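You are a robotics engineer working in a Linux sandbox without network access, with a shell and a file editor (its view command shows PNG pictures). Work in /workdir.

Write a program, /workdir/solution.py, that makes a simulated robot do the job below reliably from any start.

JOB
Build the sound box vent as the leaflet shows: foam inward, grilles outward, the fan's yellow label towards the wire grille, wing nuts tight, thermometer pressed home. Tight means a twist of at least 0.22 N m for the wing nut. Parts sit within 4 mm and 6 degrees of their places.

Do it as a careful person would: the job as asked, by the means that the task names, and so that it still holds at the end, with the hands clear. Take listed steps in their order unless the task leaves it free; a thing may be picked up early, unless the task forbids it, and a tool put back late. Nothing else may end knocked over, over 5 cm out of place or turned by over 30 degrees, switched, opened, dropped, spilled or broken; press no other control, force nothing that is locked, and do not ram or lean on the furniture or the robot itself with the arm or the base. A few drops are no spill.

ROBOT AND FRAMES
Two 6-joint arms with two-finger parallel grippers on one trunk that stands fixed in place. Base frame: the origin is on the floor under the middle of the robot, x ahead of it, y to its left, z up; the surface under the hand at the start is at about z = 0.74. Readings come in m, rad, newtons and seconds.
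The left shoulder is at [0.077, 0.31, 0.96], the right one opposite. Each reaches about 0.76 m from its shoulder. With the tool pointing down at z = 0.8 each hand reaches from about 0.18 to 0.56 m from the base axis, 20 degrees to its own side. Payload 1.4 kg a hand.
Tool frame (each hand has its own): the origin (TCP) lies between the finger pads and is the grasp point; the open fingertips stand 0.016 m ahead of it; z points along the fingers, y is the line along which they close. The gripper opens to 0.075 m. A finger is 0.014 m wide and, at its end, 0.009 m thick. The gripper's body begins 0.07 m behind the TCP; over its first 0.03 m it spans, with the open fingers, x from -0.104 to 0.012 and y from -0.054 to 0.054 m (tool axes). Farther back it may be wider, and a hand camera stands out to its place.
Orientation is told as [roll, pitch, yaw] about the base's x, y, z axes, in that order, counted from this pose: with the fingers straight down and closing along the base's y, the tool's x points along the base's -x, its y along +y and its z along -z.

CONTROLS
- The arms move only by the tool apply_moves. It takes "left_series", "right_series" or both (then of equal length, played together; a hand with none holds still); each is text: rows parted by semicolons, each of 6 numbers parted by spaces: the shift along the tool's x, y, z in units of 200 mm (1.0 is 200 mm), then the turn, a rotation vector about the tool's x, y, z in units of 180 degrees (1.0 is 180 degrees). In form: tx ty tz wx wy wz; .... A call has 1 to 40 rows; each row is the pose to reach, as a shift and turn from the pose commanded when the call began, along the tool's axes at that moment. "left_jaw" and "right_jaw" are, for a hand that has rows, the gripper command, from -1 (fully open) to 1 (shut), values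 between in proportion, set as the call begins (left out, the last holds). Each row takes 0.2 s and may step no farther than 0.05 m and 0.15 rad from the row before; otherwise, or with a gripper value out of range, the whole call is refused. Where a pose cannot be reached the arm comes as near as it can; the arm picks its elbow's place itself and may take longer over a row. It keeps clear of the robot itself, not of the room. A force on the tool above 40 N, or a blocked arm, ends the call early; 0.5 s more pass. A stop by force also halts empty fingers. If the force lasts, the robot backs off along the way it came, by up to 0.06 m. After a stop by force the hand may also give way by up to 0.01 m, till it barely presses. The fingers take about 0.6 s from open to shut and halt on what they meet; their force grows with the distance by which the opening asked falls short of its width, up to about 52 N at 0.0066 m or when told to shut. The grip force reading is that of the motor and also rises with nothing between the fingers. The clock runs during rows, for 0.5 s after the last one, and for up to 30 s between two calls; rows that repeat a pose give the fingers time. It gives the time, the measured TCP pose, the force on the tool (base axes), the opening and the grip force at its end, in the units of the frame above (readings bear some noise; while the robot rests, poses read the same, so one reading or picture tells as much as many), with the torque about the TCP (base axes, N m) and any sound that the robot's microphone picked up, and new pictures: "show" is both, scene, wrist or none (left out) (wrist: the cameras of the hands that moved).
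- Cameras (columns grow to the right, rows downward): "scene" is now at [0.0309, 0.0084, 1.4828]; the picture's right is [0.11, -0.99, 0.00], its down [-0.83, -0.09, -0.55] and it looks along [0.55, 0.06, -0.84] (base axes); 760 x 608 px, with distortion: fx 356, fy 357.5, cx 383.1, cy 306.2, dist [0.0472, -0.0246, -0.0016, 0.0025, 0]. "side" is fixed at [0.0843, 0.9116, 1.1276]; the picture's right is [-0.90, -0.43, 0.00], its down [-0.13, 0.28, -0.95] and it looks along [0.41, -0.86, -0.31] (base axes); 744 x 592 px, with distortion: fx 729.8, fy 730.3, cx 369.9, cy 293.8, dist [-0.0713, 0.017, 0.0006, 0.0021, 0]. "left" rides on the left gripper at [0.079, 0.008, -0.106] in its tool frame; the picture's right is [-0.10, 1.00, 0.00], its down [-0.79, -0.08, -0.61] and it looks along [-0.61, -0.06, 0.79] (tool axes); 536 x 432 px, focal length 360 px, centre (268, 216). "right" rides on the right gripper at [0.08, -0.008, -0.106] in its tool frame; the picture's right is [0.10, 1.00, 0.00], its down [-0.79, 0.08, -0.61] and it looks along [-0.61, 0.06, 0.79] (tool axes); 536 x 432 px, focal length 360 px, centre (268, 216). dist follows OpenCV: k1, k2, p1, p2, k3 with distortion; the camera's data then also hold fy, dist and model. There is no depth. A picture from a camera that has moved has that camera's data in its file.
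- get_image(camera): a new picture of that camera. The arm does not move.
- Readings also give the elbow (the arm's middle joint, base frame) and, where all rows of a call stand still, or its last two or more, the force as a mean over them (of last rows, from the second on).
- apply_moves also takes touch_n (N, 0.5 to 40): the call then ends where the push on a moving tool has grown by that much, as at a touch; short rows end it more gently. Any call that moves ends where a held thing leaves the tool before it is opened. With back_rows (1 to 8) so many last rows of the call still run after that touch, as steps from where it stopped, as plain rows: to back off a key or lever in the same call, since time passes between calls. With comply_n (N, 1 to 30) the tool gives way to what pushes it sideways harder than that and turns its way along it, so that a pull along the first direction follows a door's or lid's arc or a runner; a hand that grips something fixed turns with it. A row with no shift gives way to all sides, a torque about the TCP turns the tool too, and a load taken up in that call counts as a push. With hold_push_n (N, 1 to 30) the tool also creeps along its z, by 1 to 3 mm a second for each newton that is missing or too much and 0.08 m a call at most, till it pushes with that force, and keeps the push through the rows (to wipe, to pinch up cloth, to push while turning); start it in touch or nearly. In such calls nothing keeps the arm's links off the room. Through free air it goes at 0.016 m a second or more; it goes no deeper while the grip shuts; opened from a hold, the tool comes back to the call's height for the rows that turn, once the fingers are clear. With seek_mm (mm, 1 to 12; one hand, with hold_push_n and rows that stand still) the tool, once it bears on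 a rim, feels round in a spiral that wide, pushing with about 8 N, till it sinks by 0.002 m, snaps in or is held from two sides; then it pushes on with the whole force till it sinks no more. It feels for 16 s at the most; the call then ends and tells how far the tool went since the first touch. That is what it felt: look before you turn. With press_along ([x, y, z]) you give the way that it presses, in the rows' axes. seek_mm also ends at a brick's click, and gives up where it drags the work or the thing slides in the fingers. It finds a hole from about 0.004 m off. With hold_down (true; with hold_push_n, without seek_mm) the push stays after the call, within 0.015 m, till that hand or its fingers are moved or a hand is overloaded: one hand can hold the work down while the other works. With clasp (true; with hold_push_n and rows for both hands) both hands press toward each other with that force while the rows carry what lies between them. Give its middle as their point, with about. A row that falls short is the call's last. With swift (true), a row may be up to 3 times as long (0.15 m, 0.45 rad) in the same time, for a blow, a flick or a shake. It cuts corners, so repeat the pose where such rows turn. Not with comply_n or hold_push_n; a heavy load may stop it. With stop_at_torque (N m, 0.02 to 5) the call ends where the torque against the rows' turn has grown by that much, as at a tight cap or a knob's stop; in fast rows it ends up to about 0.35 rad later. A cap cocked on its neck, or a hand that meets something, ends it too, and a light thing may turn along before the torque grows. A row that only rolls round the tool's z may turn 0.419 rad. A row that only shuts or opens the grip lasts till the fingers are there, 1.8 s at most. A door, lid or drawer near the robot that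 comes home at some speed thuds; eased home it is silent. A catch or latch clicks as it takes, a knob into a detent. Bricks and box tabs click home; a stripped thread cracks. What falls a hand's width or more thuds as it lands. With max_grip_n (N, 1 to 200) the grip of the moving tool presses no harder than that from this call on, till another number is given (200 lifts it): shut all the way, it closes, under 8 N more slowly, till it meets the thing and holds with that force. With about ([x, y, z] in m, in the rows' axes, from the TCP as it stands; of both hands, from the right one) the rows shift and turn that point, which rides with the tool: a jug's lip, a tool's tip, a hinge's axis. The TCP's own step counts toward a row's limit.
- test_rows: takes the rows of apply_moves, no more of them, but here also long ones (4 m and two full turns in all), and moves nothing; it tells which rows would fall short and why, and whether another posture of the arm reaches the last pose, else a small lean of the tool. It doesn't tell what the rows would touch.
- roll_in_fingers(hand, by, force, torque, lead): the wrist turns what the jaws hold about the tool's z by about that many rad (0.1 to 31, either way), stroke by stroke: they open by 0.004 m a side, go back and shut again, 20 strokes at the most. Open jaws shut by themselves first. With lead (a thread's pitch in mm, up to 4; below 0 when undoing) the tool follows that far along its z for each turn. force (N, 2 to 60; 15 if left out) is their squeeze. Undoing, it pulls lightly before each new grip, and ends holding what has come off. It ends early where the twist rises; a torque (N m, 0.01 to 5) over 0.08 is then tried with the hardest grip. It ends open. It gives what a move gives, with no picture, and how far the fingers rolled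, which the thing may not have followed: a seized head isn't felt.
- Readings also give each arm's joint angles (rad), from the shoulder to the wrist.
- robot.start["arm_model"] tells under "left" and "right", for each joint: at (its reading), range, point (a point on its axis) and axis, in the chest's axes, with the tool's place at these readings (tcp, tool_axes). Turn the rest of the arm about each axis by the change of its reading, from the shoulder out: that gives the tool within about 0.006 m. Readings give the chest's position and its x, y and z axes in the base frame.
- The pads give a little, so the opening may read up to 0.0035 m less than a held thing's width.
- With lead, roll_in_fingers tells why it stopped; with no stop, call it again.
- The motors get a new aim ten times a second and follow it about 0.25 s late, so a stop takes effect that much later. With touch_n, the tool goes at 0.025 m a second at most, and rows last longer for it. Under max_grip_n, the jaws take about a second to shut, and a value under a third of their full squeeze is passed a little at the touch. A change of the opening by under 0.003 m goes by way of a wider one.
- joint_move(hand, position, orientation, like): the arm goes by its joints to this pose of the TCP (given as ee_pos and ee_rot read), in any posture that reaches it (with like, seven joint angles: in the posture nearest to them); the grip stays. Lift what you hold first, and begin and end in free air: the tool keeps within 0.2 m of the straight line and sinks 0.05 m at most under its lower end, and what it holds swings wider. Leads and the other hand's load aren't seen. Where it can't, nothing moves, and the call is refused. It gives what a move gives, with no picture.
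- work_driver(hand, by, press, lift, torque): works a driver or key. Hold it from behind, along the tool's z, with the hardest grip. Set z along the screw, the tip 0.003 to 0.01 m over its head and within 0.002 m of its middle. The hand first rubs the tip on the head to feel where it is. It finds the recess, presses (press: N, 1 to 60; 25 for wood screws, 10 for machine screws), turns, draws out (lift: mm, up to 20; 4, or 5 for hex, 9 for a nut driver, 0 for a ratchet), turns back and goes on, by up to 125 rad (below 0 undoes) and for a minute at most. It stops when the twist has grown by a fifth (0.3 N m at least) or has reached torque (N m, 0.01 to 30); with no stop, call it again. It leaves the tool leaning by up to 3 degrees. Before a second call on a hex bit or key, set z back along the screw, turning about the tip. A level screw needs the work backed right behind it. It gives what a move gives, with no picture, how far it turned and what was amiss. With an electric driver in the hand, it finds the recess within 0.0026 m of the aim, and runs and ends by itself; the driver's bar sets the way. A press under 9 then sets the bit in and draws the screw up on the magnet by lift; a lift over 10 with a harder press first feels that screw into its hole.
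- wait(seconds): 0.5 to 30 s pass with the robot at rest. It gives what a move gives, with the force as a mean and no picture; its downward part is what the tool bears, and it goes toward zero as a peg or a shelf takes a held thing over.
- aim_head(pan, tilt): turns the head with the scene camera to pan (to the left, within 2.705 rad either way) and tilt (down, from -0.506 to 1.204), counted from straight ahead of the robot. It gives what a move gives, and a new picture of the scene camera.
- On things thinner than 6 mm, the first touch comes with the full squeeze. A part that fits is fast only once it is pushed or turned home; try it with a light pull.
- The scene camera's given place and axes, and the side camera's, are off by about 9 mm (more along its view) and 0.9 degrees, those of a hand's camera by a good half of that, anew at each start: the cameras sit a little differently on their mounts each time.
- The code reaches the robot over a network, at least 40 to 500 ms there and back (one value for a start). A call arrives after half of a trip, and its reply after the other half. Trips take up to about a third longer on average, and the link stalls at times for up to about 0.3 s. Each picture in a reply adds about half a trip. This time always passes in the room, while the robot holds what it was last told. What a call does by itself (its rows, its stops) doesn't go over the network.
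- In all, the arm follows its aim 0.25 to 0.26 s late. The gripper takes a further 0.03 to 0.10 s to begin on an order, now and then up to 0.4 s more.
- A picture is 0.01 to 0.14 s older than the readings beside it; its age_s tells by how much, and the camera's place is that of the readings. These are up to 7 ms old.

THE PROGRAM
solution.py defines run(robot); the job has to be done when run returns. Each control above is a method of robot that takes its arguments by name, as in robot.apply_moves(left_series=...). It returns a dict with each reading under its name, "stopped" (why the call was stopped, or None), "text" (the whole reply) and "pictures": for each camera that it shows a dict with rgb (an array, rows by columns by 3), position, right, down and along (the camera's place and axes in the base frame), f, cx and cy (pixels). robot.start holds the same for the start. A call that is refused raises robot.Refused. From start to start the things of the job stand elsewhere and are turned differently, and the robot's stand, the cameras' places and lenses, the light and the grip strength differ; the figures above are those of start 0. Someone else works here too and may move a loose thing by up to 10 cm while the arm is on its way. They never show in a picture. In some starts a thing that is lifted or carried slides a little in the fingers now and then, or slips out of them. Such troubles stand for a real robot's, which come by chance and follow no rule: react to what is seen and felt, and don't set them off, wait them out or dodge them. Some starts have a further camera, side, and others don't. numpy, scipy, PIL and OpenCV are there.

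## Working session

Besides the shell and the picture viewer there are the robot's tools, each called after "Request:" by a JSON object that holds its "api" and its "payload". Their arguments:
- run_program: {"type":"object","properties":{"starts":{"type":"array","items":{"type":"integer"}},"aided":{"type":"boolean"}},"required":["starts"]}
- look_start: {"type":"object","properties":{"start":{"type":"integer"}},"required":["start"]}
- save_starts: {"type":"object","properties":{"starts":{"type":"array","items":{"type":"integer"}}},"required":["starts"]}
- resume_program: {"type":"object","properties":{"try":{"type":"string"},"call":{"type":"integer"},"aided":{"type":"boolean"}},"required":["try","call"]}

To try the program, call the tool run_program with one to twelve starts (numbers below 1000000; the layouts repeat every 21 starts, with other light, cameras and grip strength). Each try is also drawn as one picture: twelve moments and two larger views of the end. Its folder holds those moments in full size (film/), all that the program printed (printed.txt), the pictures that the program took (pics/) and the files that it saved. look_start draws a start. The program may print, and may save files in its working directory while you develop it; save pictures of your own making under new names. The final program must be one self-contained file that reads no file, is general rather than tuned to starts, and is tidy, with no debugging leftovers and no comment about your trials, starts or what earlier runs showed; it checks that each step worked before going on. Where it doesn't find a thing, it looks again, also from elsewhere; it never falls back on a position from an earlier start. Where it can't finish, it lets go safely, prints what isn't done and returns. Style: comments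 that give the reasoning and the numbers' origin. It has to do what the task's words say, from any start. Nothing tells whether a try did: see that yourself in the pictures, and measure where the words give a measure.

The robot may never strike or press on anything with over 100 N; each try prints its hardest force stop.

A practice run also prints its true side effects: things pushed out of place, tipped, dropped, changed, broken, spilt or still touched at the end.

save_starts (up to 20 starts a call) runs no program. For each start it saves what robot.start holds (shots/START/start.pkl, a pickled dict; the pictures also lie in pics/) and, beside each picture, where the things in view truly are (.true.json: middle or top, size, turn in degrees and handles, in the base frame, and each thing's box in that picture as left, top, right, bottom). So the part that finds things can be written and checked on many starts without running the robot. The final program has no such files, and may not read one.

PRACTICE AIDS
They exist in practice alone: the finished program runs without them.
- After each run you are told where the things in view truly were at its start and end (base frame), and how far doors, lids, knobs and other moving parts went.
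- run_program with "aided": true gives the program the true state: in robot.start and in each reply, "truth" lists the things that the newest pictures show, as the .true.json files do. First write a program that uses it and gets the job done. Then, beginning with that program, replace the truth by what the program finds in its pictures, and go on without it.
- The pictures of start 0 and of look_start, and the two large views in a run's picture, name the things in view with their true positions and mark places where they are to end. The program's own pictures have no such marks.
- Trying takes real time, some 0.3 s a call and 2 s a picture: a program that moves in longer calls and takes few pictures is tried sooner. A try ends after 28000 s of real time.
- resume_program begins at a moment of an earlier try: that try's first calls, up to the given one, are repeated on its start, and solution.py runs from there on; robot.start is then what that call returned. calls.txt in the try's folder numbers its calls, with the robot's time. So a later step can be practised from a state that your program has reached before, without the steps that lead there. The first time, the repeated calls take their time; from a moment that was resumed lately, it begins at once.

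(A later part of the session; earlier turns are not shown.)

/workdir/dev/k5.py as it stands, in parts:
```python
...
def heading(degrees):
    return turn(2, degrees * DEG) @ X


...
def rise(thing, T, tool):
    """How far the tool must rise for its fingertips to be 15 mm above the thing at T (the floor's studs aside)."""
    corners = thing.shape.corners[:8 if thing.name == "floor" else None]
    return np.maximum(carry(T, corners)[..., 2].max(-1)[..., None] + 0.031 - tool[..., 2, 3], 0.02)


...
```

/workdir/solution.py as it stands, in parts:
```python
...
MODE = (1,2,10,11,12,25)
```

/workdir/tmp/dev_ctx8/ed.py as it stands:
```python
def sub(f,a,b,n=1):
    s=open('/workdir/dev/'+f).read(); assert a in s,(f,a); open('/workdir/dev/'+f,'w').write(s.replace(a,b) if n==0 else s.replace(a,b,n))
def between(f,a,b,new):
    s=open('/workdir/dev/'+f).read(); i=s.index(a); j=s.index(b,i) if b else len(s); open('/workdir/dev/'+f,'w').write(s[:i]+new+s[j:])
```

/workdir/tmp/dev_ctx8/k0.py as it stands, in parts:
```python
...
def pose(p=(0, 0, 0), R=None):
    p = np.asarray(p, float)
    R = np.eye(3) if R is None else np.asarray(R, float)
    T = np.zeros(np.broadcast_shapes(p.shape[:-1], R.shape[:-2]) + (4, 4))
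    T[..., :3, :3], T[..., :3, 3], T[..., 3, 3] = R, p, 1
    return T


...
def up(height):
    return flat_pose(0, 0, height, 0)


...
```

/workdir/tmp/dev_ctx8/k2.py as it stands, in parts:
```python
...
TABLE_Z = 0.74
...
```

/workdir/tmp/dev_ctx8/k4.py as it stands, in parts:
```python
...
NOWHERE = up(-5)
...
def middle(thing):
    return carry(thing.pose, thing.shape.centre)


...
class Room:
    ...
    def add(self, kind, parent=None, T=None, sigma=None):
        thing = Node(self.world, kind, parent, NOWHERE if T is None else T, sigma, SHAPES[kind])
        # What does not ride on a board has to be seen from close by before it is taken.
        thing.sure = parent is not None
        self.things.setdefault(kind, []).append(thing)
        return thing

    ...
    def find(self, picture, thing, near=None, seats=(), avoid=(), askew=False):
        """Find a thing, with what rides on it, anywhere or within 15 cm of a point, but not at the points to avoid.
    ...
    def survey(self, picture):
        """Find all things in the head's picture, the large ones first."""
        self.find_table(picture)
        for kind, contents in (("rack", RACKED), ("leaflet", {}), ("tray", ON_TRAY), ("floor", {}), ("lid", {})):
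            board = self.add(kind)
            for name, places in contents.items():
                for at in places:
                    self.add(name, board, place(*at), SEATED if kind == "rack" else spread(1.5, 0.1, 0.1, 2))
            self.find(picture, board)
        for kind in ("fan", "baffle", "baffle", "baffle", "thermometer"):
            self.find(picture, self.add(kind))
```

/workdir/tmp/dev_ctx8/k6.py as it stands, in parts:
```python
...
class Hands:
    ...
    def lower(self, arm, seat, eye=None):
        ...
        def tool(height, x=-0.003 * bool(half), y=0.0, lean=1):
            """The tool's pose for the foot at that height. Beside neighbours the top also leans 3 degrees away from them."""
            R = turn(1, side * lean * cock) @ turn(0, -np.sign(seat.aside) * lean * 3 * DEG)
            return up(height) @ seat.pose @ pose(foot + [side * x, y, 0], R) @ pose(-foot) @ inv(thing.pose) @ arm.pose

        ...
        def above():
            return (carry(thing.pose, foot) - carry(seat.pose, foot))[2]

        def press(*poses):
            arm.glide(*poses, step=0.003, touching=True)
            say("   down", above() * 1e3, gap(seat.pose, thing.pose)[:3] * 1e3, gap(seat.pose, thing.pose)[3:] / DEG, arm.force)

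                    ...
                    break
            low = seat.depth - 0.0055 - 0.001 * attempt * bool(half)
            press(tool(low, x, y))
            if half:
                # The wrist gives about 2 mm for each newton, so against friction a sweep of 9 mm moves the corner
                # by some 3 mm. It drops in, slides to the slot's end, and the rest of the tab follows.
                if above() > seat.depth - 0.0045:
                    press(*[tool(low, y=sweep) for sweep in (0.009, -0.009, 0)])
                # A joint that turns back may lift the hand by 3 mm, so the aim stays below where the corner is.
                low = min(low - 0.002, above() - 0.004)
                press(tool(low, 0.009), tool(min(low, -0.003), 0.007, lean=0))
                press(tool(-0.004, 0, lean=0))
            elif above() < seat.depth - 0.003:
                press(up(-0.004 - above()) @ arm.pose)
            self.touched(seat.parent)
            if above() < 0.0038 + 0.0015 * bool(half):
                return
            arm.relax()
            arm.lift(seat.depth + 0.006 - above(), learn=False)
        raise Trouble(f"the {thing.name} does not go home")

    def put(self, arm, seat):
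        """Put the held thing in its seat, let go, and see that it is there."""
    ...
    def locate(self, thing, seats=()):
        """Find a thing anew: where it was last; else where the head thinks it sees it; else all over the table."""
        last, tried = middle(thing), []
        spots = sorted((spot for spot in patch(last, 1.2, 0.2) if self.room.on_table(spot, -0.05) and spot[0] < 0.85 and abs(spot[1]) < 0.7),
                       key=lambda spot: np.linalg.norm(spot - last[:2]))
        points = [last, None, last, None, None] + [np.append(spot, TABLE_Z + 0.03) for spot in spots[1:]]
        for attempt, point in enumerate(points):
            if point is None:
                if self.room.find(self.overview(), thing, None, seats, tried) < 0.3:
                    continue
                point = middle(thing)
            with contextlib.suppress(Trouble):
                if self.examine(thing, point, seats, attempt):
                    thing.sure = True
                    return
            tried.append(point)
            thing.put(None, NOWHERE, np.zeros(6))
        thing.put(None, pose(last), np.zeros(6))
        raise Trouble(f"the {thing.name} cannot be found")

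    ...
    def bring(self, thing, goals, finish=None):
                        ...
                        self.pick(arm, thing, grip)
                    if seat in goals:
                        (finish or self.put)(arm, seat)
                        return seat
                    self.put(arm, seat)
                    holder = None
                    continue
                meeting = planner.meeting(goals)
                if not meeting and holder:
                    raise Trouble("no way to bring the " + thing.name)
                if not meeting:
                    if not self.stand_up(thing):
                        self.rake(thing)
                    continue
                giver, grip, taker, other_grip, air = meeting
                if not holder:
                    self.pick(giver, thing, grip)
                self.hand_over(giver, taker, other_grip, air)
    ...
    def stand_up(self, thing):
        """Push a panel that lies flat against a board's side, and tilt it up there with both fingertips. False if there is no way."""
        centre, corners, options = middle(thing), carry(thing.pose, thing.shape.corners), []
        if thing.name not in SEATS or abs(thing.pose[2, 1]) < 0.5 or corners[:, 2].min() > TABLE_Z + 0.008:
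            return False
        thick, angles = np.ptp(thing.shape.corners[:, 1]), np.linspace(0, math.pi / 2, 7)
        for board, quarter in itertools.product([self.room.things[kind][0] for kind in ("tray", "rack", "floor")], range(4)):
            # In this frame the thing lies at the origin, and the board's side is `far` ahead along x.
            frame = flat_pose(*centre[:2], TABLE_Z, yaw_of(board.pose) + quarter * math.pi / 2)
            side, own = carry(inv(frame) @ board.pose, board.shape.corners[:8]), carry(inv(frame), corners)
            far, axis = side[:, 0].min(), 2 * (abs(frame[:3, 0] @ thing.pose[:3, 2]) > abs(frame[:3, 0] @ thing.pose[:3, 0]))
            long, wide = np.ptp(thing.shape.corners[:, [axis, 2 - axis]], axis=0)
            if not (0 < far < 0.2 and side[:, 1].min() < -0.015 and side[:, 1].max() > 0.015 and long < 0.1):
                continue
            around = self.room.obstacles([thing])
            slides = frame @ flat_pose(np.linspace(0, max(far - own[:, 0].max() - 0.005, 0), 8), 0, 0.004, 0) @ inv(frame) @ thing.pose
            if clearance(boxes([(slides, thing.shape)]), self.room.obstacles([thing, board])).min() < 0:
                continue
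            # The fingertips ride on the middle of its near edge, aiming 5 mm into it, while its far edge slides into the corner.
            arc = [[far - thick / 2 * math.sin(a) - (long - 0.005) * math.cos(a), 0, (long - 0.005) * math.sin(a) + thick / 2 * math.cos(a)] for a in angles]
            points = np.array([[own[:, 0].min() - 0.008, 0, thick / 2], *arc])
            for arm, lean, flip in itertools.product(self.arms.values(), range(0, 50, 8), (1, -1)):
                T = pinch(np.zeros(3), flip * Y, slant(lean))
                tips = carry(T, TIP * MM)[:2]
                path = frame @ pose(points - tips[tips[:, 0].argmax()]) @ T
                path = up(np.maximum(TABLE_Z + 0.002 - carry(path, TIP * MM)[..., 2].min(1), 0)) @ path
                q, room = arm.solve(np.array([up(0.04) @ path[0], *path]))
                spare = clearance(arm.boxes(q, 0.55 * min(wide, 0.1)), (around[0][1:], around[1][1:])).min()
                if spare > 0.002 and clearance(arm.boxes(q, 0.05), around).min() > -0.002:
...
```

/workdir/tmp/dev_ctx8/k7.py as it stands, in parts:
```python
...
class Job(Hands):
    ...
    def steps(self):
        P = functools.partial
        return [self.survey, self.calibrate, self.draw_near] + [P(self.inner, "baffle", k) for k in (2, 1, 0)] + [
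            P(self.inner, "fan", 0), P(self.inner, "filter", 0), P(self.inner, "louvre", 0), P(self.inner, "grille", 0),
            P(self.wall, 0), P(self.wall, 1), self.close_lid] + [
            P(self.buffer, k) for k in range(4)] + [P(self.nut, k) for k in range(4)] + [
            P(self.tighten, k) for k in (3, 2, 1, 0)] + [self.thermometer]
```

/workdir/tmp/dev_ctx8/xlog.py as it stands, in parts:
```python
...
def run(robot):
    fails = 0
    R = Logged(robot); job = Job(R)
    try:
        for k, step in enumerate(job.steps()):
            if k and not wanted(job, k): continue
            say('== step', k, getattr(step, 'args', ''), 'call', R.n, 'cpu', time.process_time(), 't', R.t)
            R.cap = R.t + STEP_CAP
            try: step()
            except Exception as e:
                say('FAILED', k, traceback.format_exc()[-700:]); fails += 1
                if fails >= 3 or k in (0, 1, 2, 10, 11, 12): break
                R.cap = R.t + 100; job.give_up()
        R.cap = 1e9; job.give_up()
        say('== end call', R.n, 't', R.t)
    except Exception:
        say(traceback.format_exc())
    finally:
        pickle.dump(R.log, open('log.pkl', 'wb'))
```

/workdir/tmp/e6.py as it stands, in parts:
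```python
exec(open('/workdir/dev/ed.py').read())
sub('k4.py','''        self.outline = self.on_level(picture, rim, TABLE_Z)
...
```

```bash
cd /workdir; export OMP_NUM_THREADS=1 OPENBLAS_NUM_THREADS=1; python - <<'E'
exec(open('/workdir/dev/ed.py').read())
sub('k6.py','''                # A joint that turns back may lift the hand by 3 mm, so the aim stays below where the corner is.
                low = min(low - 0.002, above() - 0.004)
                press(tool(low, 0.009), tool(min(low, -0.003), 0.007, lean=0))
                press(tool(-0.004, 0, lean=0))
            elif above() < seat.depth - 0.003:
                press(up(-0.004 - above()) @ arm.pose)
''','''                # A joint that turns back may lift the hand by 5 mm, so the aim first goes well below where the corner is.
                low = min(low, above()) - 0.007 - 0.001 * attempt
                press(tool(low), tool(low, 0.009), tool(min(low, -0.003), 0.007, lean=0))
                press(tool(-0.004, 0, lean=0))
            else:
                if above() > seat.depth - 0.003:
                    # It bears on the rim, and is trailed round in a widening spiral.
                    press(*[tool(low, *(0.002 + a / 110000) * heading(a)[:2]) for a in range(0, 541, 60)], tool(low, x, y))
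                if above() < seat.depth - 0.003:
                    press(up(-0.004 - above()) @ arm.pose)
''')
sub('k6.py','''                if not meeting and holder:
''','''                if not meeting and (holder or thing.parent):
''')
sub('k6.py','''            # The fingertips ride on the middle of its near edge, aiming 5 mm into it, while its far edge slides into the corner.
            arc = [[far - thick / 2 * math.sin(a) - (long - 0.005) * math.cos(a), 0, (long - 0.005) * math.sin(a) + thick / 2 * math.cos(a)] for a in angles]
''','''            # The fingertips ride on its near edge while its far edge slides into the corner. Only friction lifts it, so
            # they aim into it by some 15 mm (6 N), and dwell before they rise.
            radii = long - self.world.random.uniform(0.013, 0.02) * (1 - 0.35 * angles)
            arc = [[far - thick / 2 * math.sin(a) - r * math.cos(a), 0, r * math.sin(a) + 0.4 * thick * math.cos(a)] for r, a in zip(radii, angles)]
''')
sub('k6.py','''np.ptp(thing.shape.corners[:, 1]), np.linspace(0, math.pi / 2, 7)''','''np.ptp(thing.shape.corners[:, 1]), np.linspace(-math.pi / 6, math.pi / 2, 9).clip(0)''')
sub('k6.py','''[[own[:, 0].min() - 0.008, 0, thick / 2], *arc]''','''[[own[:, 0].min() - 0.008, 0, 0.4 * thick], *arc]''')
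sub('k6.py','''        last, tried = middle(thing), []
''','''        last, tried = middle(thing), []
        last[2] = max(last[2], TABLE_Z)
''')
sub('k6.py','''        thing.put(None, pose(last), np.zeros(6))
        raise''','''        thing.put(None, NOWHERE @ pose(last), np.zeros(6))
        raise''')
sub('k4.py','''        for kind in ("fan", "baffle", "baffle", "baffle", "thermometer"):
            self.find(picture, self.add(kind))''','''        for kind in ("fan", "baffle", "baffle", "baffle", "thermometer"):
            merit = self.find(picture, thing := self.add(kind))
        # The thermometer is small and mirrors the table; a weak match would only stand in the way as a phantom.
        if merit < 1.8:
            thing.put(None, NOWHERE @ self.things["tray"][0].pose, np.zeros(6))''')
sub('xlog.py','''        for k, step in enumerate(job.steps()):
''','''        S = job.steps()
        for k in (range(len(S)) if MODE == 'full' else sorted(range(len(S)), key=lambda k: MODE.index(k) if k in MODE and k > 12 else k - 100)):
            step = S[k]
''')
E
cat mk.sh; ONLY="(2,26)" ./mockall.sh 0 12 9; sed -n 1,140p dev/k0.py | grep -n "Q_LOW\|def " | cut -c1-160
```

```text
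#!/bin/bash
cd /workdir; cat dev/k[0-9].py dev/xlog.py > solution.py
echo "MODE = ${1:-'full'}" >> solution.py
python -c "import ast;ast.parse(open('solution.py').read())"
12 floR bafL bafL bafL STAND fanR filL louL louR griL walL walL walL RAKE lidR lidR bufR bufR bufR bufR nutR nutR nutR nutL nutR nutL nutL nutL nutR nutR theR [] calls 501 rows 5993 cpu 49
9 floR bafL bafL bafL OVER bafR fanR filL louL louR griL griR walL walL walL lidR bufR bufR bufR bufR nutR nutR nutR nutR nutL nutL nutR nutR nutR theR theR [] calls 501 rows 6026 cpu 59
17:def unit(v):
22:def turn(axis, angle):
34:def rotvec(R):
38:def pose(p=(0, 0, 0), R=None):
46:def flat_pose(x, y, z, yaw):
50:def up(height):
54:def inv(T):
59:def carry(T, P):
64:def nudge(d):
70:def gap(A, B):
76:def yaw_of(T):
80:def wrap(a, period=2 * math.pi):
84:def tool_pose(p, pitch=0.0, yaw=0.0, roll=0.0):
93:Q_LOW = np.array([-2.5, -1.535, FORE_BEND + 0.05, -1.535, -1.535, -2.059])
97:def arm_root(hand):
101:def arm_links(hand, q):
113:def chain(hand, q):
117:def fk(hand, q):
121:def ik(hand, T, offsets=0.0):
137:    room = np.minimum(q - Q_LOW, Q_HIGH - q)
```

```bash
cd /workdir; ./mk.sh "(1,2,8,9,12,25,13,17,24)"
```

```text
(no output)
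```

Request:
{"api": "run_program", "payload": {"starts": [159,156], "aided": true}}

```text
start 159: the program ran to its end; ended at 113 s after 27 calls; force stops 0; side effects: none; picture: runs/026_start159/film.png
truly, at the start (base frame, m): vent floor middle [0.456, -0.028, 0.807], turned -90.0 degrees; side wall middle [0.568, 0.41, 0.797], turned 2.0 degrees; side wall middle [0.57, 0.355, 0.797], turned 2.0 degrees; foam baffle middle [0.467, 0.292, 0.797], turned 2.0 degrees; foam baffle middle [0.572, 0.295, 0.797], turned 2.0 degrees; foam baffle middle [0.504, 0.492, 0.788], turned -69.0 degrees; louvre panel middle [0.455, 0.233, 0.797], turned 2.0 degrees; wire grille panel middle [0.691, 0.24, 0.797], turned 2.0 degrees; blue dust filter middle [0.573, 0.238, 0.797], turned 2.0 degrees; cooling fan middle [0.431, -0.265, 0.752], turned 91.0 degrees; vent lid middle [0.691, -0.003, 0.755], turned -87.0 degrees; rubber buffer middle [0.522, -0.25, 0.782], turned -94.0 degrees; rubber buffer middle [0.519, -0.305, 0.782], turned -93.0 degrees; rubber buffer middle [0.516, -0.361, 0.782], turned -93.0 degrees; rubber buffer middle [0.513, -0.415, 0.782], turned -93.0 degrees; wing nut middle [0.581, -0.254, 0.787], turned -3.0 degrees
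truly, at the end (base frame, m): vent floor middle [0.453, -0.028, 0.807], turned -90.0 degrees; side wall middle [0.568, 0.41, 0.797], turned 2.0 degrees; side wall middle [0.57, 0.355, 0.797], turned 2.0 degrees; foam baffle middle [0.467, 0.292, 0.797], turned 2.0 degrees; foam baffle middle [0.572, 0.295, 0.797], turned 2.0 degrees; foam baffle middle [0.504, 0.492, 0.788], turned -69.0 degrees; louvre panel middle [0.455, 0.233, 0.797], turned 2.0 degrees; wire grille panel middle [0.691, 0.24, 0.797], turned 2.0 degrees; blue dust filter middle [0.573, 0.238, 0.797], turned 2.0 degrees; cooling fan middle [0.431, -0.265, 0.752], turned 91.0 degrees; vent lid middle [0.691, -0.003, 0.755], turned -87.0 degrees; rubber buffer middle [0.522, -0.25, 0.782], turned -94.0 degrees; rubber buffer middle [0.519, -0.305, 0.782], turned -93.0 degrees; rubber buffer middle [0.516, -0.361, 0.782], turned -93.0 degrees; rubber buffer middle [0.513, -0.415, 0.782], turned -93.0 degrees; wing nut middle [0.581, -0.254, 0.787], turned -3.0 degrees

start 156: the program ran to its end; ended at 1164 s after 438 calls; force stops 0; side effects: none; picture: runs/026_start156/film.png
truly, at the start (base frame, m): vent floor middle [0.377, -0.087, 0.807], turned -81.0 degrees; side wall middle [0.45, 0.382, 0.797], turned -1.0 degrees; side wall middle [0.449, 0.327, 0.797], turned -1.0 degrees; foam baffle middle [0.344, 0.268, 0.797], turned -1.0 degrees; foam baffle middle [0.675, 0.266, 0.75], turned 90.0 degrees; foam baffle middle [0.554, 0.266, 0.797], turned -1.0 degrees; louvre panel middle [0.33, 0.21, 0.797], turned -1.0 degrees; wire grille panel middle [0.566, 0.207, 0.797], turned -1.0 degrees; blue dust filter middle [0.448, 0.21, 0.797], turned -1.0 degrees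; cooling fan middle [0.47, -0.462, 0.818], turned -116.0 degrees; vent lid middle [0.59, -0.05, 0.755], turned -90.0 degrees; rubber buffer middle [0.321, -0.321, 0.782], turned -91.0 degrees; rubber buffer middle [0.32, -0.376, 0.782], turned -91.0 degrees; rubber buffer middle [0.319, -0.431, 0.782], turned -91.0 degrees; rubber buffer middle [0.318, -0.486, 0.782], turned -91.0 degrees; wing nut middle [0.381, -0.322, 0.787], turned -1.0 degrees
truly, at the end (base frame, m): vent floor middle [0.364, -0.083, 0.807], turned -86.0 degrees; side wall middle [0.45, 0.382, 0.797], turned -1.0 degrees; side wall middle [0.449, 0.327, 0.797], turned -1.0 degrees; foam baffle middle [0.382, -0.13, 0.795], turned -176.0 degrees; foam baffle middle [0.374, -0.03, 0.795], turned 4.0 degrees; foam baffle middle [0.35, -0.082, 0.795], turned 5.0 degrees; louvre panel middle [0.353, 0.058, 0.795], turned -175.0 degrees; wire grille panel middle [0.375, -0.225, 0.795], turned 4.0 degrees; blue dust filter middle [0.448, 0.21, 0.797], turned -1.0 degrees; cooling fan middle [0.47, -0.462, 0.818], turned -116.0 degrees; vent lid middle [0.365, -0.084, 0.86], turned -86.0 degrees; rubber buffer middle [0.281, 0.05, 0.855], turned 75.0 degrees; rubber buffer middle [0.32, -0.376, 0.782], turned -91.0 degrees; rubber buffer middle [0.319, -0.431, 0.782], turned -91.0 degrees; rubber buffer middle [0.318, -0.486, 0.782], turned -91.0 degrees; wing nut middle [0.281, 0.049, 0.869], turned -141.0 degrees
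```

```bash
cd /workdir; tail -n 32 runs/026_start159/out.txt | cut -c1-200; echo ======; grep -v "glance\|@\|confirm\|twist\|  aim" runs/026_start156/out.txt | cut -c1-165 | sed -n '11,200p'
```

```text
   find baffle False 1.95 (0.79 436.88 865.60) (2.45 2.38 0.17 1.07 0.61 0.52 1.41 2.41) 6366 [563.6 313.1 805.0] [0.0 0.0 1.0] 3.56
   find thermometer False 1.80 (0.46 362.46 243.59) (1.60 1.68 0.99 1.69 0.78 1.06) 87720 [373.0 -50.8 762.7] [-1.0 -0.1 -0.1] -86.05
== step 1  call 4 cpu 37.39 t 4.70
   glance right 0.58 0.84 [-9.9 -23.6 -8.6] [2.7 2.6 -2.3]
      @6
   glance right 0.59 0.84 [0.3 6.4 -2.2] [-0.6 -0.1 0.4]
      @8
   glance left 0.55 0.67 [3.4 -6.0 -5.9] [-1.8 2.7 -3.4]
      @11
   glance left 0.50 0.52 [-15.6 -3.1 -5.6] [1.6 1.2 1.0]
      @14
== step 2  call 14 cpu 44.02 t 78.60
  plan drag [463.5 -11.9] 0.008 60 ([405.0 -11.9 -90.0])
  plan floor ((right [0.0 -74.0 9.0] [0.0 0.0 -1.0] table405,-12,-90)) 18.87 2 0
   glance right 0.50 0.68 [-1.1 -5.7 -0.5] [0.2 0.4 0.1]
      @17
   confirm floor 1 0.68 88685.67 0.94 [-0.0 0.0 0.0] [-0.0 0.0 0.0]
   width 0.022 0.0221 grip off [-0.8 0.6 -6.2] [0.1 -0.1 -0.0]
   !! 24 stopped stopped in row 6 (right hand): the held thing left the tool; the commanded pose is now the measured one
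FAILED 2  np.arange(-5, 6) * 0.01, np.arange(81, 100, 3) * DEG, price)
    ~~~~~~~~~^^^^^^^^^^^^^^^^^^^^^^^^^^^^^^^^^^^^^^^^^^^^^^^^^^^^^^^^^^^^^^^^^^^^^^^^^^^^^^^^^^^^^^^^^^^^^^^^^^^^^^^^^^^^^^^^^^^^^^^^
  File "solution.py", line 2034, in drag
    arm.glide(goal.pose @ inv(thing.pose) @ arm.pose, learn=False)
    ~~~~~~~~~^^^^^^^^^^^^^^^^^^^^^^^^^^^^^^^^^^^^^^^^^^^^^^^^^^^^^
  File "solution.py", line 936, in glide
    return self.follow(list(q), **options)
           ~~~~~~~~~~~^^^^^^^^^^^^^^^^^^^^
  File "solution.py", line 921, in follow
    raise Trouble(reply["stopped"])
<run_path>.Trouble: stopped in row 6 (right hand): the held thing left the tool; the commanded pose is now the measured one

== end call 27 t 113.30
======
   find thermometer False 2.11 (0.36 444.39 193.30) (1.23 1.40 1.00 0.75 0.50 0.53) 96600 [713.4 170.7 759.1] [-0.5 -0.2 0.8] -68.05
== step 1  call 4 cpu 35.97 t 5.60
== step 2  call 13 cpu 43.06 t 63.70
  plan drag [372.8 -82.1] 0.008 60 ([360.0 -82.1 -90.0])
  plan floor ((right [0.0 -74.0 9.0] [0.0 0.0 -1.0] table360,-82,-90)) 16.96 2 0
   width 0.0223 0.0221 grip off [0.2 0.1 1.9] [0.0 -0.4 -0.1]
   truth floor [367.0 -82.0 807.0] -86.00 0 belief off [-5.0 3.7 -0.3]
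== step 3 (baffle 2) call 29 cpu 46.78 t 96.00
   find baffle True 2.29 (0.62 12844.37 9021.77) (2.75 2.79 0.55 1.09 1.67 2.76) 4689 [339.6 272.8 797.2] [0.0 -0.0 1.0] 179.52
   truth baffle [344.0 268.0 797.0] -1.00 0 belief off [-4.4 4.8 0.2]
  plan baffle ((left [-19.0 0.0 72.3] [0.3 0.0 -1.0] floor379,-125,3)) 3.54 2 0
   width 0.0199 0.021 grip off [-0.7 0.6 -0.1] [0.2 -0.1 -0.3]
   down 6.39 [2.4 -1.6 8.6] [-0.2 -7.4 0.0] [0.0 0.9 0.7]
   down 1.36 [0.7 -1.3 1.9] [-0.5 -1.8 0.3] [-1.2 5.8 0.0]
   down 0.17 [2.5 -0.6 0.4] [-0.3 -0.8 0.0] [-2.7 4.5 1.8]
   lies [0.2 -0.1 -0.7] [0.1 -0.1 0.2]
   truth baffle [384.0 -130.0 795.0] -176.00 0 belief off [-3.7 4.5 -1.5]
== step 4 (baffle 1) call 53 cpu 57.24 t 154.70
   find baffle True 1.34 (0.62 891.72 4734.60) (1.82 1.84 0.91 -1.15 0.95 1.83) 4473 [551.1 271.1 797.1] [0.0 -0.0 1.0] 179.51
   find baffle True 2.13 (0.69 8491.66 7772.20) (2.63 2.63 0.24 0.91 1.58 2.63) 4545 [551.0 270.6 797.1] [0.0 -0.0 1.0] 179.49
   truth baffle [554.0 266.0 797.0] -1.00 0 belief off [-3.0 4.6 0.1]
  plan baffle ((left [0.0 0.0 72.3] [-0.3 -0.0 -1.0] floor350,-77,-176)) 2.93 2 0
   width 0.0198 0.021 grip off [-0.3 0.2 -0.1] [0.3 -0.1 0.1]
   down 8.71 [-3.5 1.4 10.9] [0.3 7.3 0.1] [-0.9 0.6 2.4]
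   down 1.10 [-1.9 0.6 3.3] [0.1 7.4 -0.6] [-0.9 3.3 0.2]
   down -0.54 [-2.0 1.0 0.1] [0.2 2.0 0.3] [-2.2 4.2 1.2]
   down -0.47 [-3.6 0.5 -0.2] [0.1 0.7 0.0] [-2.2 3.6 0.5]
   lies [-0.4 0.1 -0.3] [-0.1 0.1 0.1]
   truth baffle [352.0 -82.0 795.0] 3.00 0 belief off [-1.8 4.1 -1.0]
== step 5 (baffle 0) call 78 cpu 73.13 t 211.90
   find baffle False 2.67 (0.62 16885.46 8003.62) (3.17 2.53 0.24 0.26 2.50 3.17) 5909 [672.8 272.1 751.2] [1.0 -0.0 0.0] 89.36
   truth baffle [675.0 266.0 750.0] 90.00 90 belief off [-2.2 6.1 1.2]
  meeting left [1.0 0.0 0.0 0.0 -0.8 0.6] [0.0 1.0 0.0 0.3 0.0 -1.0] [287.0 46.3 933.4] 0.59 [-37.3 -10.8 139.6 -9.6 -36.4 -15.7] [26.5 5.1 125.4 9.3 48.3 -42.6]
   loosened after 0.10 0.08777
   width 0.0587 0.06 grip off [-0.9 -0.2 0.8] [-0.1 -0.2 -0.1]
   met 0.65
   met 0.66
   width 0.0197 0.021 grip off [-0.7 0.9 -0.3] [-0.1 -0.3 0.1]
  plan baffle ((right [0.6 0.0 72.7] [0.3 -0.0 -1.0] floor375,-26,4)) 2.38 2 0
   down 9.75 [-0.4 1.6 11.8] [0.2 6.9 -0.1] [-0.1 0.5 3.7]
   down 9.54 [-0.6 1.3 11.6] [1.2 6.9 0.4] [-1.6 -1.4 3.4]
   down 10.10 [-0.3 3.2 10.4] [0.8 1.0 0.7] [-0.1 0.2 6.8]
   down 9.66 [-0.7 3.4 9.7] [0.6 0.2 0.4] [-0.2 -0.1 11.9]
   down 4.68 [0.9 -0.4 6.7] [0.0 6.7 -0.2] [1.1 1.4 0.8]
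   down 0.54 [1.6 1.3 0.9] [0.5 1.1 0.2] [0.9 1.7 2.2]
   down 0.41 [1.3 2.0 0.3] [0.5 -0.2 0.1] [2.6 2.2 0.5]
   lies [0.3 0.2 -0.4] [-0.1 0.0 0.2]
   truth baffle [378.0 -30.0 795.0] 3.00 0 belief off [-3.2 4.0 -1.1]
== step 8 (louvre 0) call 129 cpu 96.86 t 323.30
  plan louvre ((left [33.0 1.5 73.0] [-0.1 -0.0 -1.0] floor306,-53,94) (right [0.0 1.5 73.0] [0.1 0.0 -1.0] floor355,61,4)) 5.76 4 0
   width 0.0137 0.01502 grip off [0.9 0.2 0.8] [0.1 0.2 0.1]
   down 7.29 [-3.8 -0.2 9.6] [-3.2 7.6 0.3] [-0.7 0.5 0.5]
   down 4.21 [-0.5 0.7 6.2] [-2.1 6.6 -0.2] [0.4 -0.6 1.1]
   down -0.22 [4.4 0.1 0.0] [0.2 0.9 0.3] [-1.8 2.8 1.5]
   down -0.21 [3.5 0.6 -0.3] [0.3 -0.2 0.2] [-2.5 4.2 2.4]
   lies [1.0 0.7 0.0] [0.6 1.7 1.0]
   truth louvre [307.0 -50.0 794.0] -86.00 1 belief off [-2.1 -0.8 0.6]
  plan louvre ((right [0.0 1.5 73.0] [0.1 0.0 -1.0] floor356,61,4)) 2.79 2 0
   width 0.0141 0.01502 grip off [0.2 -1.3 0.3] [0.3 -0.2 0.1]
   down 7.68 [2.8 1.6 9.9] [0.3 -7.4 0.1] [-0.6 0.0 0.8]
   down 4.89 [1.0 0.3 7.1] [0.7 -7.2 -0.1] [-1.6 -3.5 1.2]
   down 0.64 [1.4 1.2 1.2] [0.4 -1.7 -0.4] [-1.0 -2.9 -0.1]
   down 0.35 [2.0 1.0 0.6] [0.0 -0.9 -0.3] [-3.1 -3.3 0.7]
   lies [0.2 -0.1 -0.0] [-0.2 -0.2 -0.1]
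   truth louvre [358.0 59.0 795.0] -176.00 0 belief off [-3.2 2.7 -0.5]
== step 9 (grille 0) call 175 cpu 112.94 t 428.70
  plan grille ((left [0.0 1.5 73.0] [-0.4 -0.0 -0.9] floor310,-113,94) (right [0.0 1.5 73.0] [0.1 0.0 -1.0] floor373,-219,-176)) 6.18 4 0
   width 0.014 0.01502 grip off [0.4 -0.1 -0.6] [-0.1 0.1 0.1]
   down 8.53 [-4.3 -1.3 10.9] [-3.4 7.8 0.4] [-1.1 2.1 2.8]
   down 4.18 [-1.1 1.4 6.2] [-2.1 6.9 -0.1] [-1.0 0.3 0.7]
   down 3.96 [0.4 -0.3 4.4] [-0.1 1.4 -0.4] [-2.3 2.8 0.9]
   down 4.01 [-1.8 0.7 4.2] [0.2 0.6 0.1] [-2.8 4.3 2.9]
   lies [-0.0 -0.7 -0.3] [-0.5 0.7 -0.2]
   truth grille [311.0 -116.0 794.0] -87.00 1 belief off [-2.0 3.7 0.3]
  plan grille ((right [0.0 1.5 73.0] [0.1 0.0 -1.0] floor374,-219,-176)) 2.96 2 0
   width 0.0136 0.01502 grip off [0.1 0.2 -0.7] [0.3 -0.1 0.1]
   down 4.89 [-2.5 -1.3 7.2] [-0.3 7.7 -0.2] [0.2 0.1 3.0]
   down 8.01 [-1.9 -0.1 8.6] [0.3 1.9 0.3] [-2.0 -0.6 5.1]
   down 8.94 [-2.5 -0.0 9.2] [0.2 0.7 0.3] [-2.6 -1.0 4.8]
   down 5.54 [-2.5 -0.2 7.8] [-0.3 7.3 -0.0] [0.4 -1.4 0.9]
   down 7.61 [-1.9 0.5 8.2] [0.4 1.8 0.5] [-2.2 -0.4 4.8]
   down 8.30 [-3.7 0.4 8.5] [0.6 0.7 0.4] [-3.1 -1.3 5.6]
   down 4.57 [-3.5 0.2 6.8] [-0.2 7.5 -0.2] [-0.1 -0.1 1.7]
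   down 7.75 [-2.5 0.5 8.3] [0.6 1.8 0.3] [-2.3 0.0 6.8]
   down 7.75 [-4.2 0.4 8.1] [0.2 1.2 0.3] [-3.7 -1.2 6.3]
   down 4.77 [-1.9 -1.1 7.0] [-0.1 7.4 -0.1] [-0.9 -1.1 5.4]
   down -1.20 [1.1 0.6 -0.8] [0.5 1.3 0.1] [-1.9 -0.7 3.8]
   down -1.00 [0.9 0.8 -1.0] [0.4 -0.1 0.2] [-2.7 -0.5 0.6]
   lies [-0.1 -0.3 -0.6] [-0.2 0.2 0.5]
   truth grille [376.0 -223.0 795.0] 4.00 0 belief off [-1.4 2.5 -1.1]
== step 12  call 246 cpu 130.35 t 572.40
   inspect baffle (0.83 0.83) [0.5 -0.3 -0.8] [-0.1 -0.2 0.2]
   inspect baffle (0.69 0.70) [-0.7 -0.4 -1.0] [0.0 0.1 0.7]
   inspect baffle (0.57 0.57) [0.1 1.0 -1.2] [0.3 0.4 0.3]
   inspect louvre (0.63 0.71) [0.1 1.3 2.4] [1.9 -0.6 1.1]
   inspect grille (0.76 0.78) [-0.4 0.9 -0.4] [0.6 0.1 0.2]
   find lid False 3.35 (0.81 134684.75 56696.81) (3.85 3.75 2.13 1.99 3.75) 10897 [588.3 -45.3 754.3] [-0.0 -0.0 1.0] -89.71
   truth lid [590.0 -50.0 755.0] -90.00 0 belief off [-1.7 4.7 -0.7]
  plan lid ((right [-3.0 0.0 32.0] [-0.4 -0.0 -0.9] floor365,-80,-86)) 5.61 2 8.00
  plan lid ((right [-3.0 0.0 32.0] [-0.4 -0.0 -0.9] floor365,-80,-86)) 5.61 2 8.00
   width 0.0222 0.0204 grip off [0.6 -0.2 0.4] [-0.1 0.1 -0.0]
   loosened after 0 0
   down 22.85 [1.7 -0.7 22.8] [-0.3 -0.7 -0.1] [0.6 0.1 -0.6]
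   down -0.40 [-0.1 -0.7 -0.4] [-0.4 0.1 0.2] [-0.4 0.3 3.3]
   lies [-0.0 0.0 -0.1] [0.0 -0.0 -0.0]
   truth lid [367.0 -82.0 859.0] -86.00 0 belief off [-1.7 2.6 -1.7]
== step 25  call 275 cpu 143.69 t 632.30
   loosened after 0 0
   find thermometer False 1.92 (0.29 9552.22 4043.31) (2.23 2.17 2.42 1.87) 43441 [714.5 176.4 761.4] [-0.7 -0.0 0.7] -88.05
  plan thermometer ((left [-4.1 0.0 14.7] [0.4 -0.0 -0.9] lid370,-151,4)) 7.25 2 0
   loosened after 0 0
  TROUBLE the thermometer is not where it was 280
   loosened after 0 0
   find thermometer False 1.89 (0.27 9889.59 4187.56) (2.39 2.14 1.52 2.13) 45361 [712.8 180.1 762.2] [-0.7 -0.2 0.7] -77.03
  plan thermometer ((left [-4.1 0.0 14.7] [0.4 -0.0 -0.9] lid370,-151,-56)) 6.50 3 0
   loosened after 0 0
  TROUBLE the thermometer is not where it was 285
   find rack False 2.92 (0.66 46212.45 20685.66) (3.42 1.47 1.00 0.81) 1825 [446.2 300.0 749.3] [0.0 -0.0 1.0] -0.22
   find tray False 2.83 (0.65 26601.19 11907.25) (3.33 2.60 2.14 2.06 2.01 2.60 2.09) 12001 [394.3 -403.1 758.5] [0.0 0.0 1.0] -0.88
   find floor False 2.85 (0.65 62633.84 27821.20) (3.35 3.31 1.11 1.66 3.30) 13729 [365.3 -79.2 806.5] [0.0 -0.0 1.0] -86.15
   loosened after 0 0
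   find thermometer False 1.92 (0.30 8677.45 3753.54) (2.42 2.09 1.76 1.36) 40921 [710.4 176.5 761.4] [-0.6 -0.0 0.8] -85.18
  plan thermometer ((left [-5.3 0.0 14.1] [0.5 -0.0 -0.8] lid370,-151,-56)) 6.00 3 0
   loosened after 0 0
  TROUBLE the thermometer is not where it was 292
   loosened after 0 0
   find thermometer False 1.84 (0.28 7906.24 3443.87) (2.25 2.05 2.34 1.99) 46201 [715.8 184.5 756.4] [-0.5 -0.2 0.8] -72.01
  plan thermometer ((left [0.0 -4.1 14.7] [-0.0 0.4 -0.9] lid370,-151,-146)) 6.21 2 0
   loosened after 0 0
  TROUBLE the thermometer is not where it was 297
   find rack False 2.89 (0.65 46038.71 20636.91) (3.39 0.71 0.96 0.58) 1825 [446.1 300.0 749.5] [0.0 -0.0 1.0] -0.21
   find tray False 2.81 (0.65 26356.52 11838.31) (3.31 2.58 2.08 2.04 2.00 2.58 2.10) 12001 [394.3 -403.0 758.5] [0.0 0.0 1.0] -0.84
   find floor False 2.82 (0.63 61126.03 27404.31) (3.32 3.31 0.99 1.27 3.27) 13729 [365.4 -79.2 806.3] [0.0 -0.0 1.0] -86.17
   loosened after 0 0
   find thermometer False 1.53 (0.19 10166.01 4408.37) (2.03 1.45 1.99 1.50) 38761 [717.4 170.1 759.1] [-0.5 -0.1 0.8] -78.18
  plan thermometer ((left [-4.1 0.0 14.7] [0.4 -0.0 -0.9] lid370,-151,4)) 6.14 3 0
   loosened after 0 0
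  TROUBLE the thermometer is not where it was 304
   find thermometer False 1.79 (0.25 9383.97 4036.12) (2.18 2.29 1.37 2.07) 43441 [711.3 168.9 759.3] [-0.7 -0.1 0.7] -78.22
  plan thermometer ((left [0.0 0.0 9.6] [0.0 -0.0 -1.0] table345,250,-40) (right [0.0 2.8 15.2] [0.0 -0.3 -1.0] lid370,-151,-146)) 11.44 53 0
   loosened after 0 0
  TROUBLE the thermometer is not where it was 309
   find rack False 2.92 (0.65 45985.68 20643.44) (3.42 1.09 0.98 0.67) 1825 [446.0 300.1 749.5] [0.0 -0.0 1.0] -0.22
   find tray False 2.82 (0.66 26239.11 11836.28) (3.32 2.60 1.98 2.04 1.99 2.60 2.08) 12001 [394.4 -402.9 758.5] [0.0 0.0 1.0] -0.82
   find floor False 2.90 (0.64 62376.33 27756.76) (3.40 3.33 1.36 1.28 3.34) 13729 [365.4 -79.2 806.5] [0.0 -0.0 1.0] -86.15
   loosened after 0 0
   find thermometer False 1.73 (0.22 9795.43 4164.87) (2.19 2.01 2.23 2.13) 39721 [706.8 169.1 765.6] [-0.5 -0.3 0.8] -61.39
  plan thermometer ((left [-5.3 0.0 14.1] [0.5 -0.0 -0.8] lid370,-151,-56)) 5.47 2 0
   loosened after 0 0
  TROUBLE the thermometer is not where it was 316
FAILED 25 ^^^^^^^^^^^^^^^^^^^^^^^^^^^^^^^^^^^^^^^^^^^^^^^^^^^^^^^^^^^^^^^^^^^^^^^^^^^^^^^^^^^^^^^^^^
                       for out in (8, 18) for yaw in range(0, 360, 30)])
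                       ^^^^^^^^^^^^^^^^^^^^^^^^^^^^^^^^^^^^^^^^^^^^^^^^^
  File "solution.py", line 1943, in bring
    self.pick(arm, thing, grip)
    ~~~~~~~~~^^^^^^^^^^^^^^^^^^
  File "solution.py", line 1691, in pick
    self.take(arm, thing, grip)
    ~~~~~~~~~^^^^^^^^^^^^^^^^^^
  File "solution.py", line 1659, in take
    self.sight(arm, thing)
    ~~~~~~~~~~^^^^^^^^^^^^
  File "solution.py", line 1623, in sight
    raise Trouble(f"the {thing.name} is not where it was")
<run_path>.Trouble: the thermometer is not where it was

== step 13 (0) call 318 cpu 257.91 t 859.60
  plan buffer ((right [-0.1 -0.1 18.1] [0.1 0.1 -1.0] floor302,-222,-86)) 4.86 4 0
  TROUBLE the hand is held up on its way to the buffer 323
   find buffer False 3.36 (0.92 2268.87 1341.00) (3.86 0.96 0.65 3.82) 120 [319.6 -318.4 782.5] [-0.0 0.0 1.0] -16.93
   truth buffer [321.0 -321.0 782.0] -91.00 0 belief off [-1.4 2.6 0.5]
  plan buffer ((right [0.8 -2.2 18.8] [-0.1 0.3 -1.0] floor282,53,-86)) 4.29 4 0
   width 0.0198 0.022 grip off [-0.9 0.5 0.5] [-0.3 0.0 -0.2]
   down 16.74 [0.4 0.6 16.7] [0.0 0.2 0.1] [0.3 0.2 0.2]
   down -0.17 [-0.1 0.9 -0.2] [0.1 0.3 0.1] [-0.1 0.8 4.9]
   lies [-0.7 0.5 -0.2] [0.1 -0.1 0.0]
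   truth buffer [286.0 51.0 857.0] -160.00 0 belief off [-2.9 3.1 -1.4]
== step 17 (0) call 346 cpu 268.42 t 914.10
  plan nut ((right [-0.1 0.0 18.1] [0.1 0.0 -1.0] floor283,53,134)) 4.02 2 0
   width 0.0135 0.014 grip off [-0.9 0.7 -0.1] [-0.1 -0.1 0.1]
   down 8.99 [0.9 -1.1 9.0] [-0.3 -0.1 -0.4] [0.4 1.0 6.8]
   down 8.73 [0.7 -1.8 8.7] [-1.4 -0.9 0.6] [-1.8 -3.7 4.2]
   down 2.96 [-0.1 -0.5 3.0] [-0.0 0.1 0.1] [1.3 -0.2 1.1]
   down 1.75 [0.2 -0.1 1.8] [-0.0 0.2 0.1] [1.7 1.5 7.2]
   wings 1.37 (0.55 895.21 1634.70) (1.37 -0.26 -0.84) [-0.5 0.6 0.9] [0.7 0.4 37.5]
   truth nut [283.0 50.0 870.0] -8.00 0 belief off [-0.8 3.9 -0.5]
   truth lid [365.0 -82.0 858.0] -86.00 0 belief off [-0.2 3.6 -0.7]
== step 24 (0) call 395 cpu 275.77 t 1037.60
   width 0.0133 0.014 grip off [0.1 0.6 -0.1] [-0.1 0.1 -0.1]
   !! 404 stopped stopped in row 17 (right hand): the torque grew by the amount asked; the commanded pose is now the measured one
```

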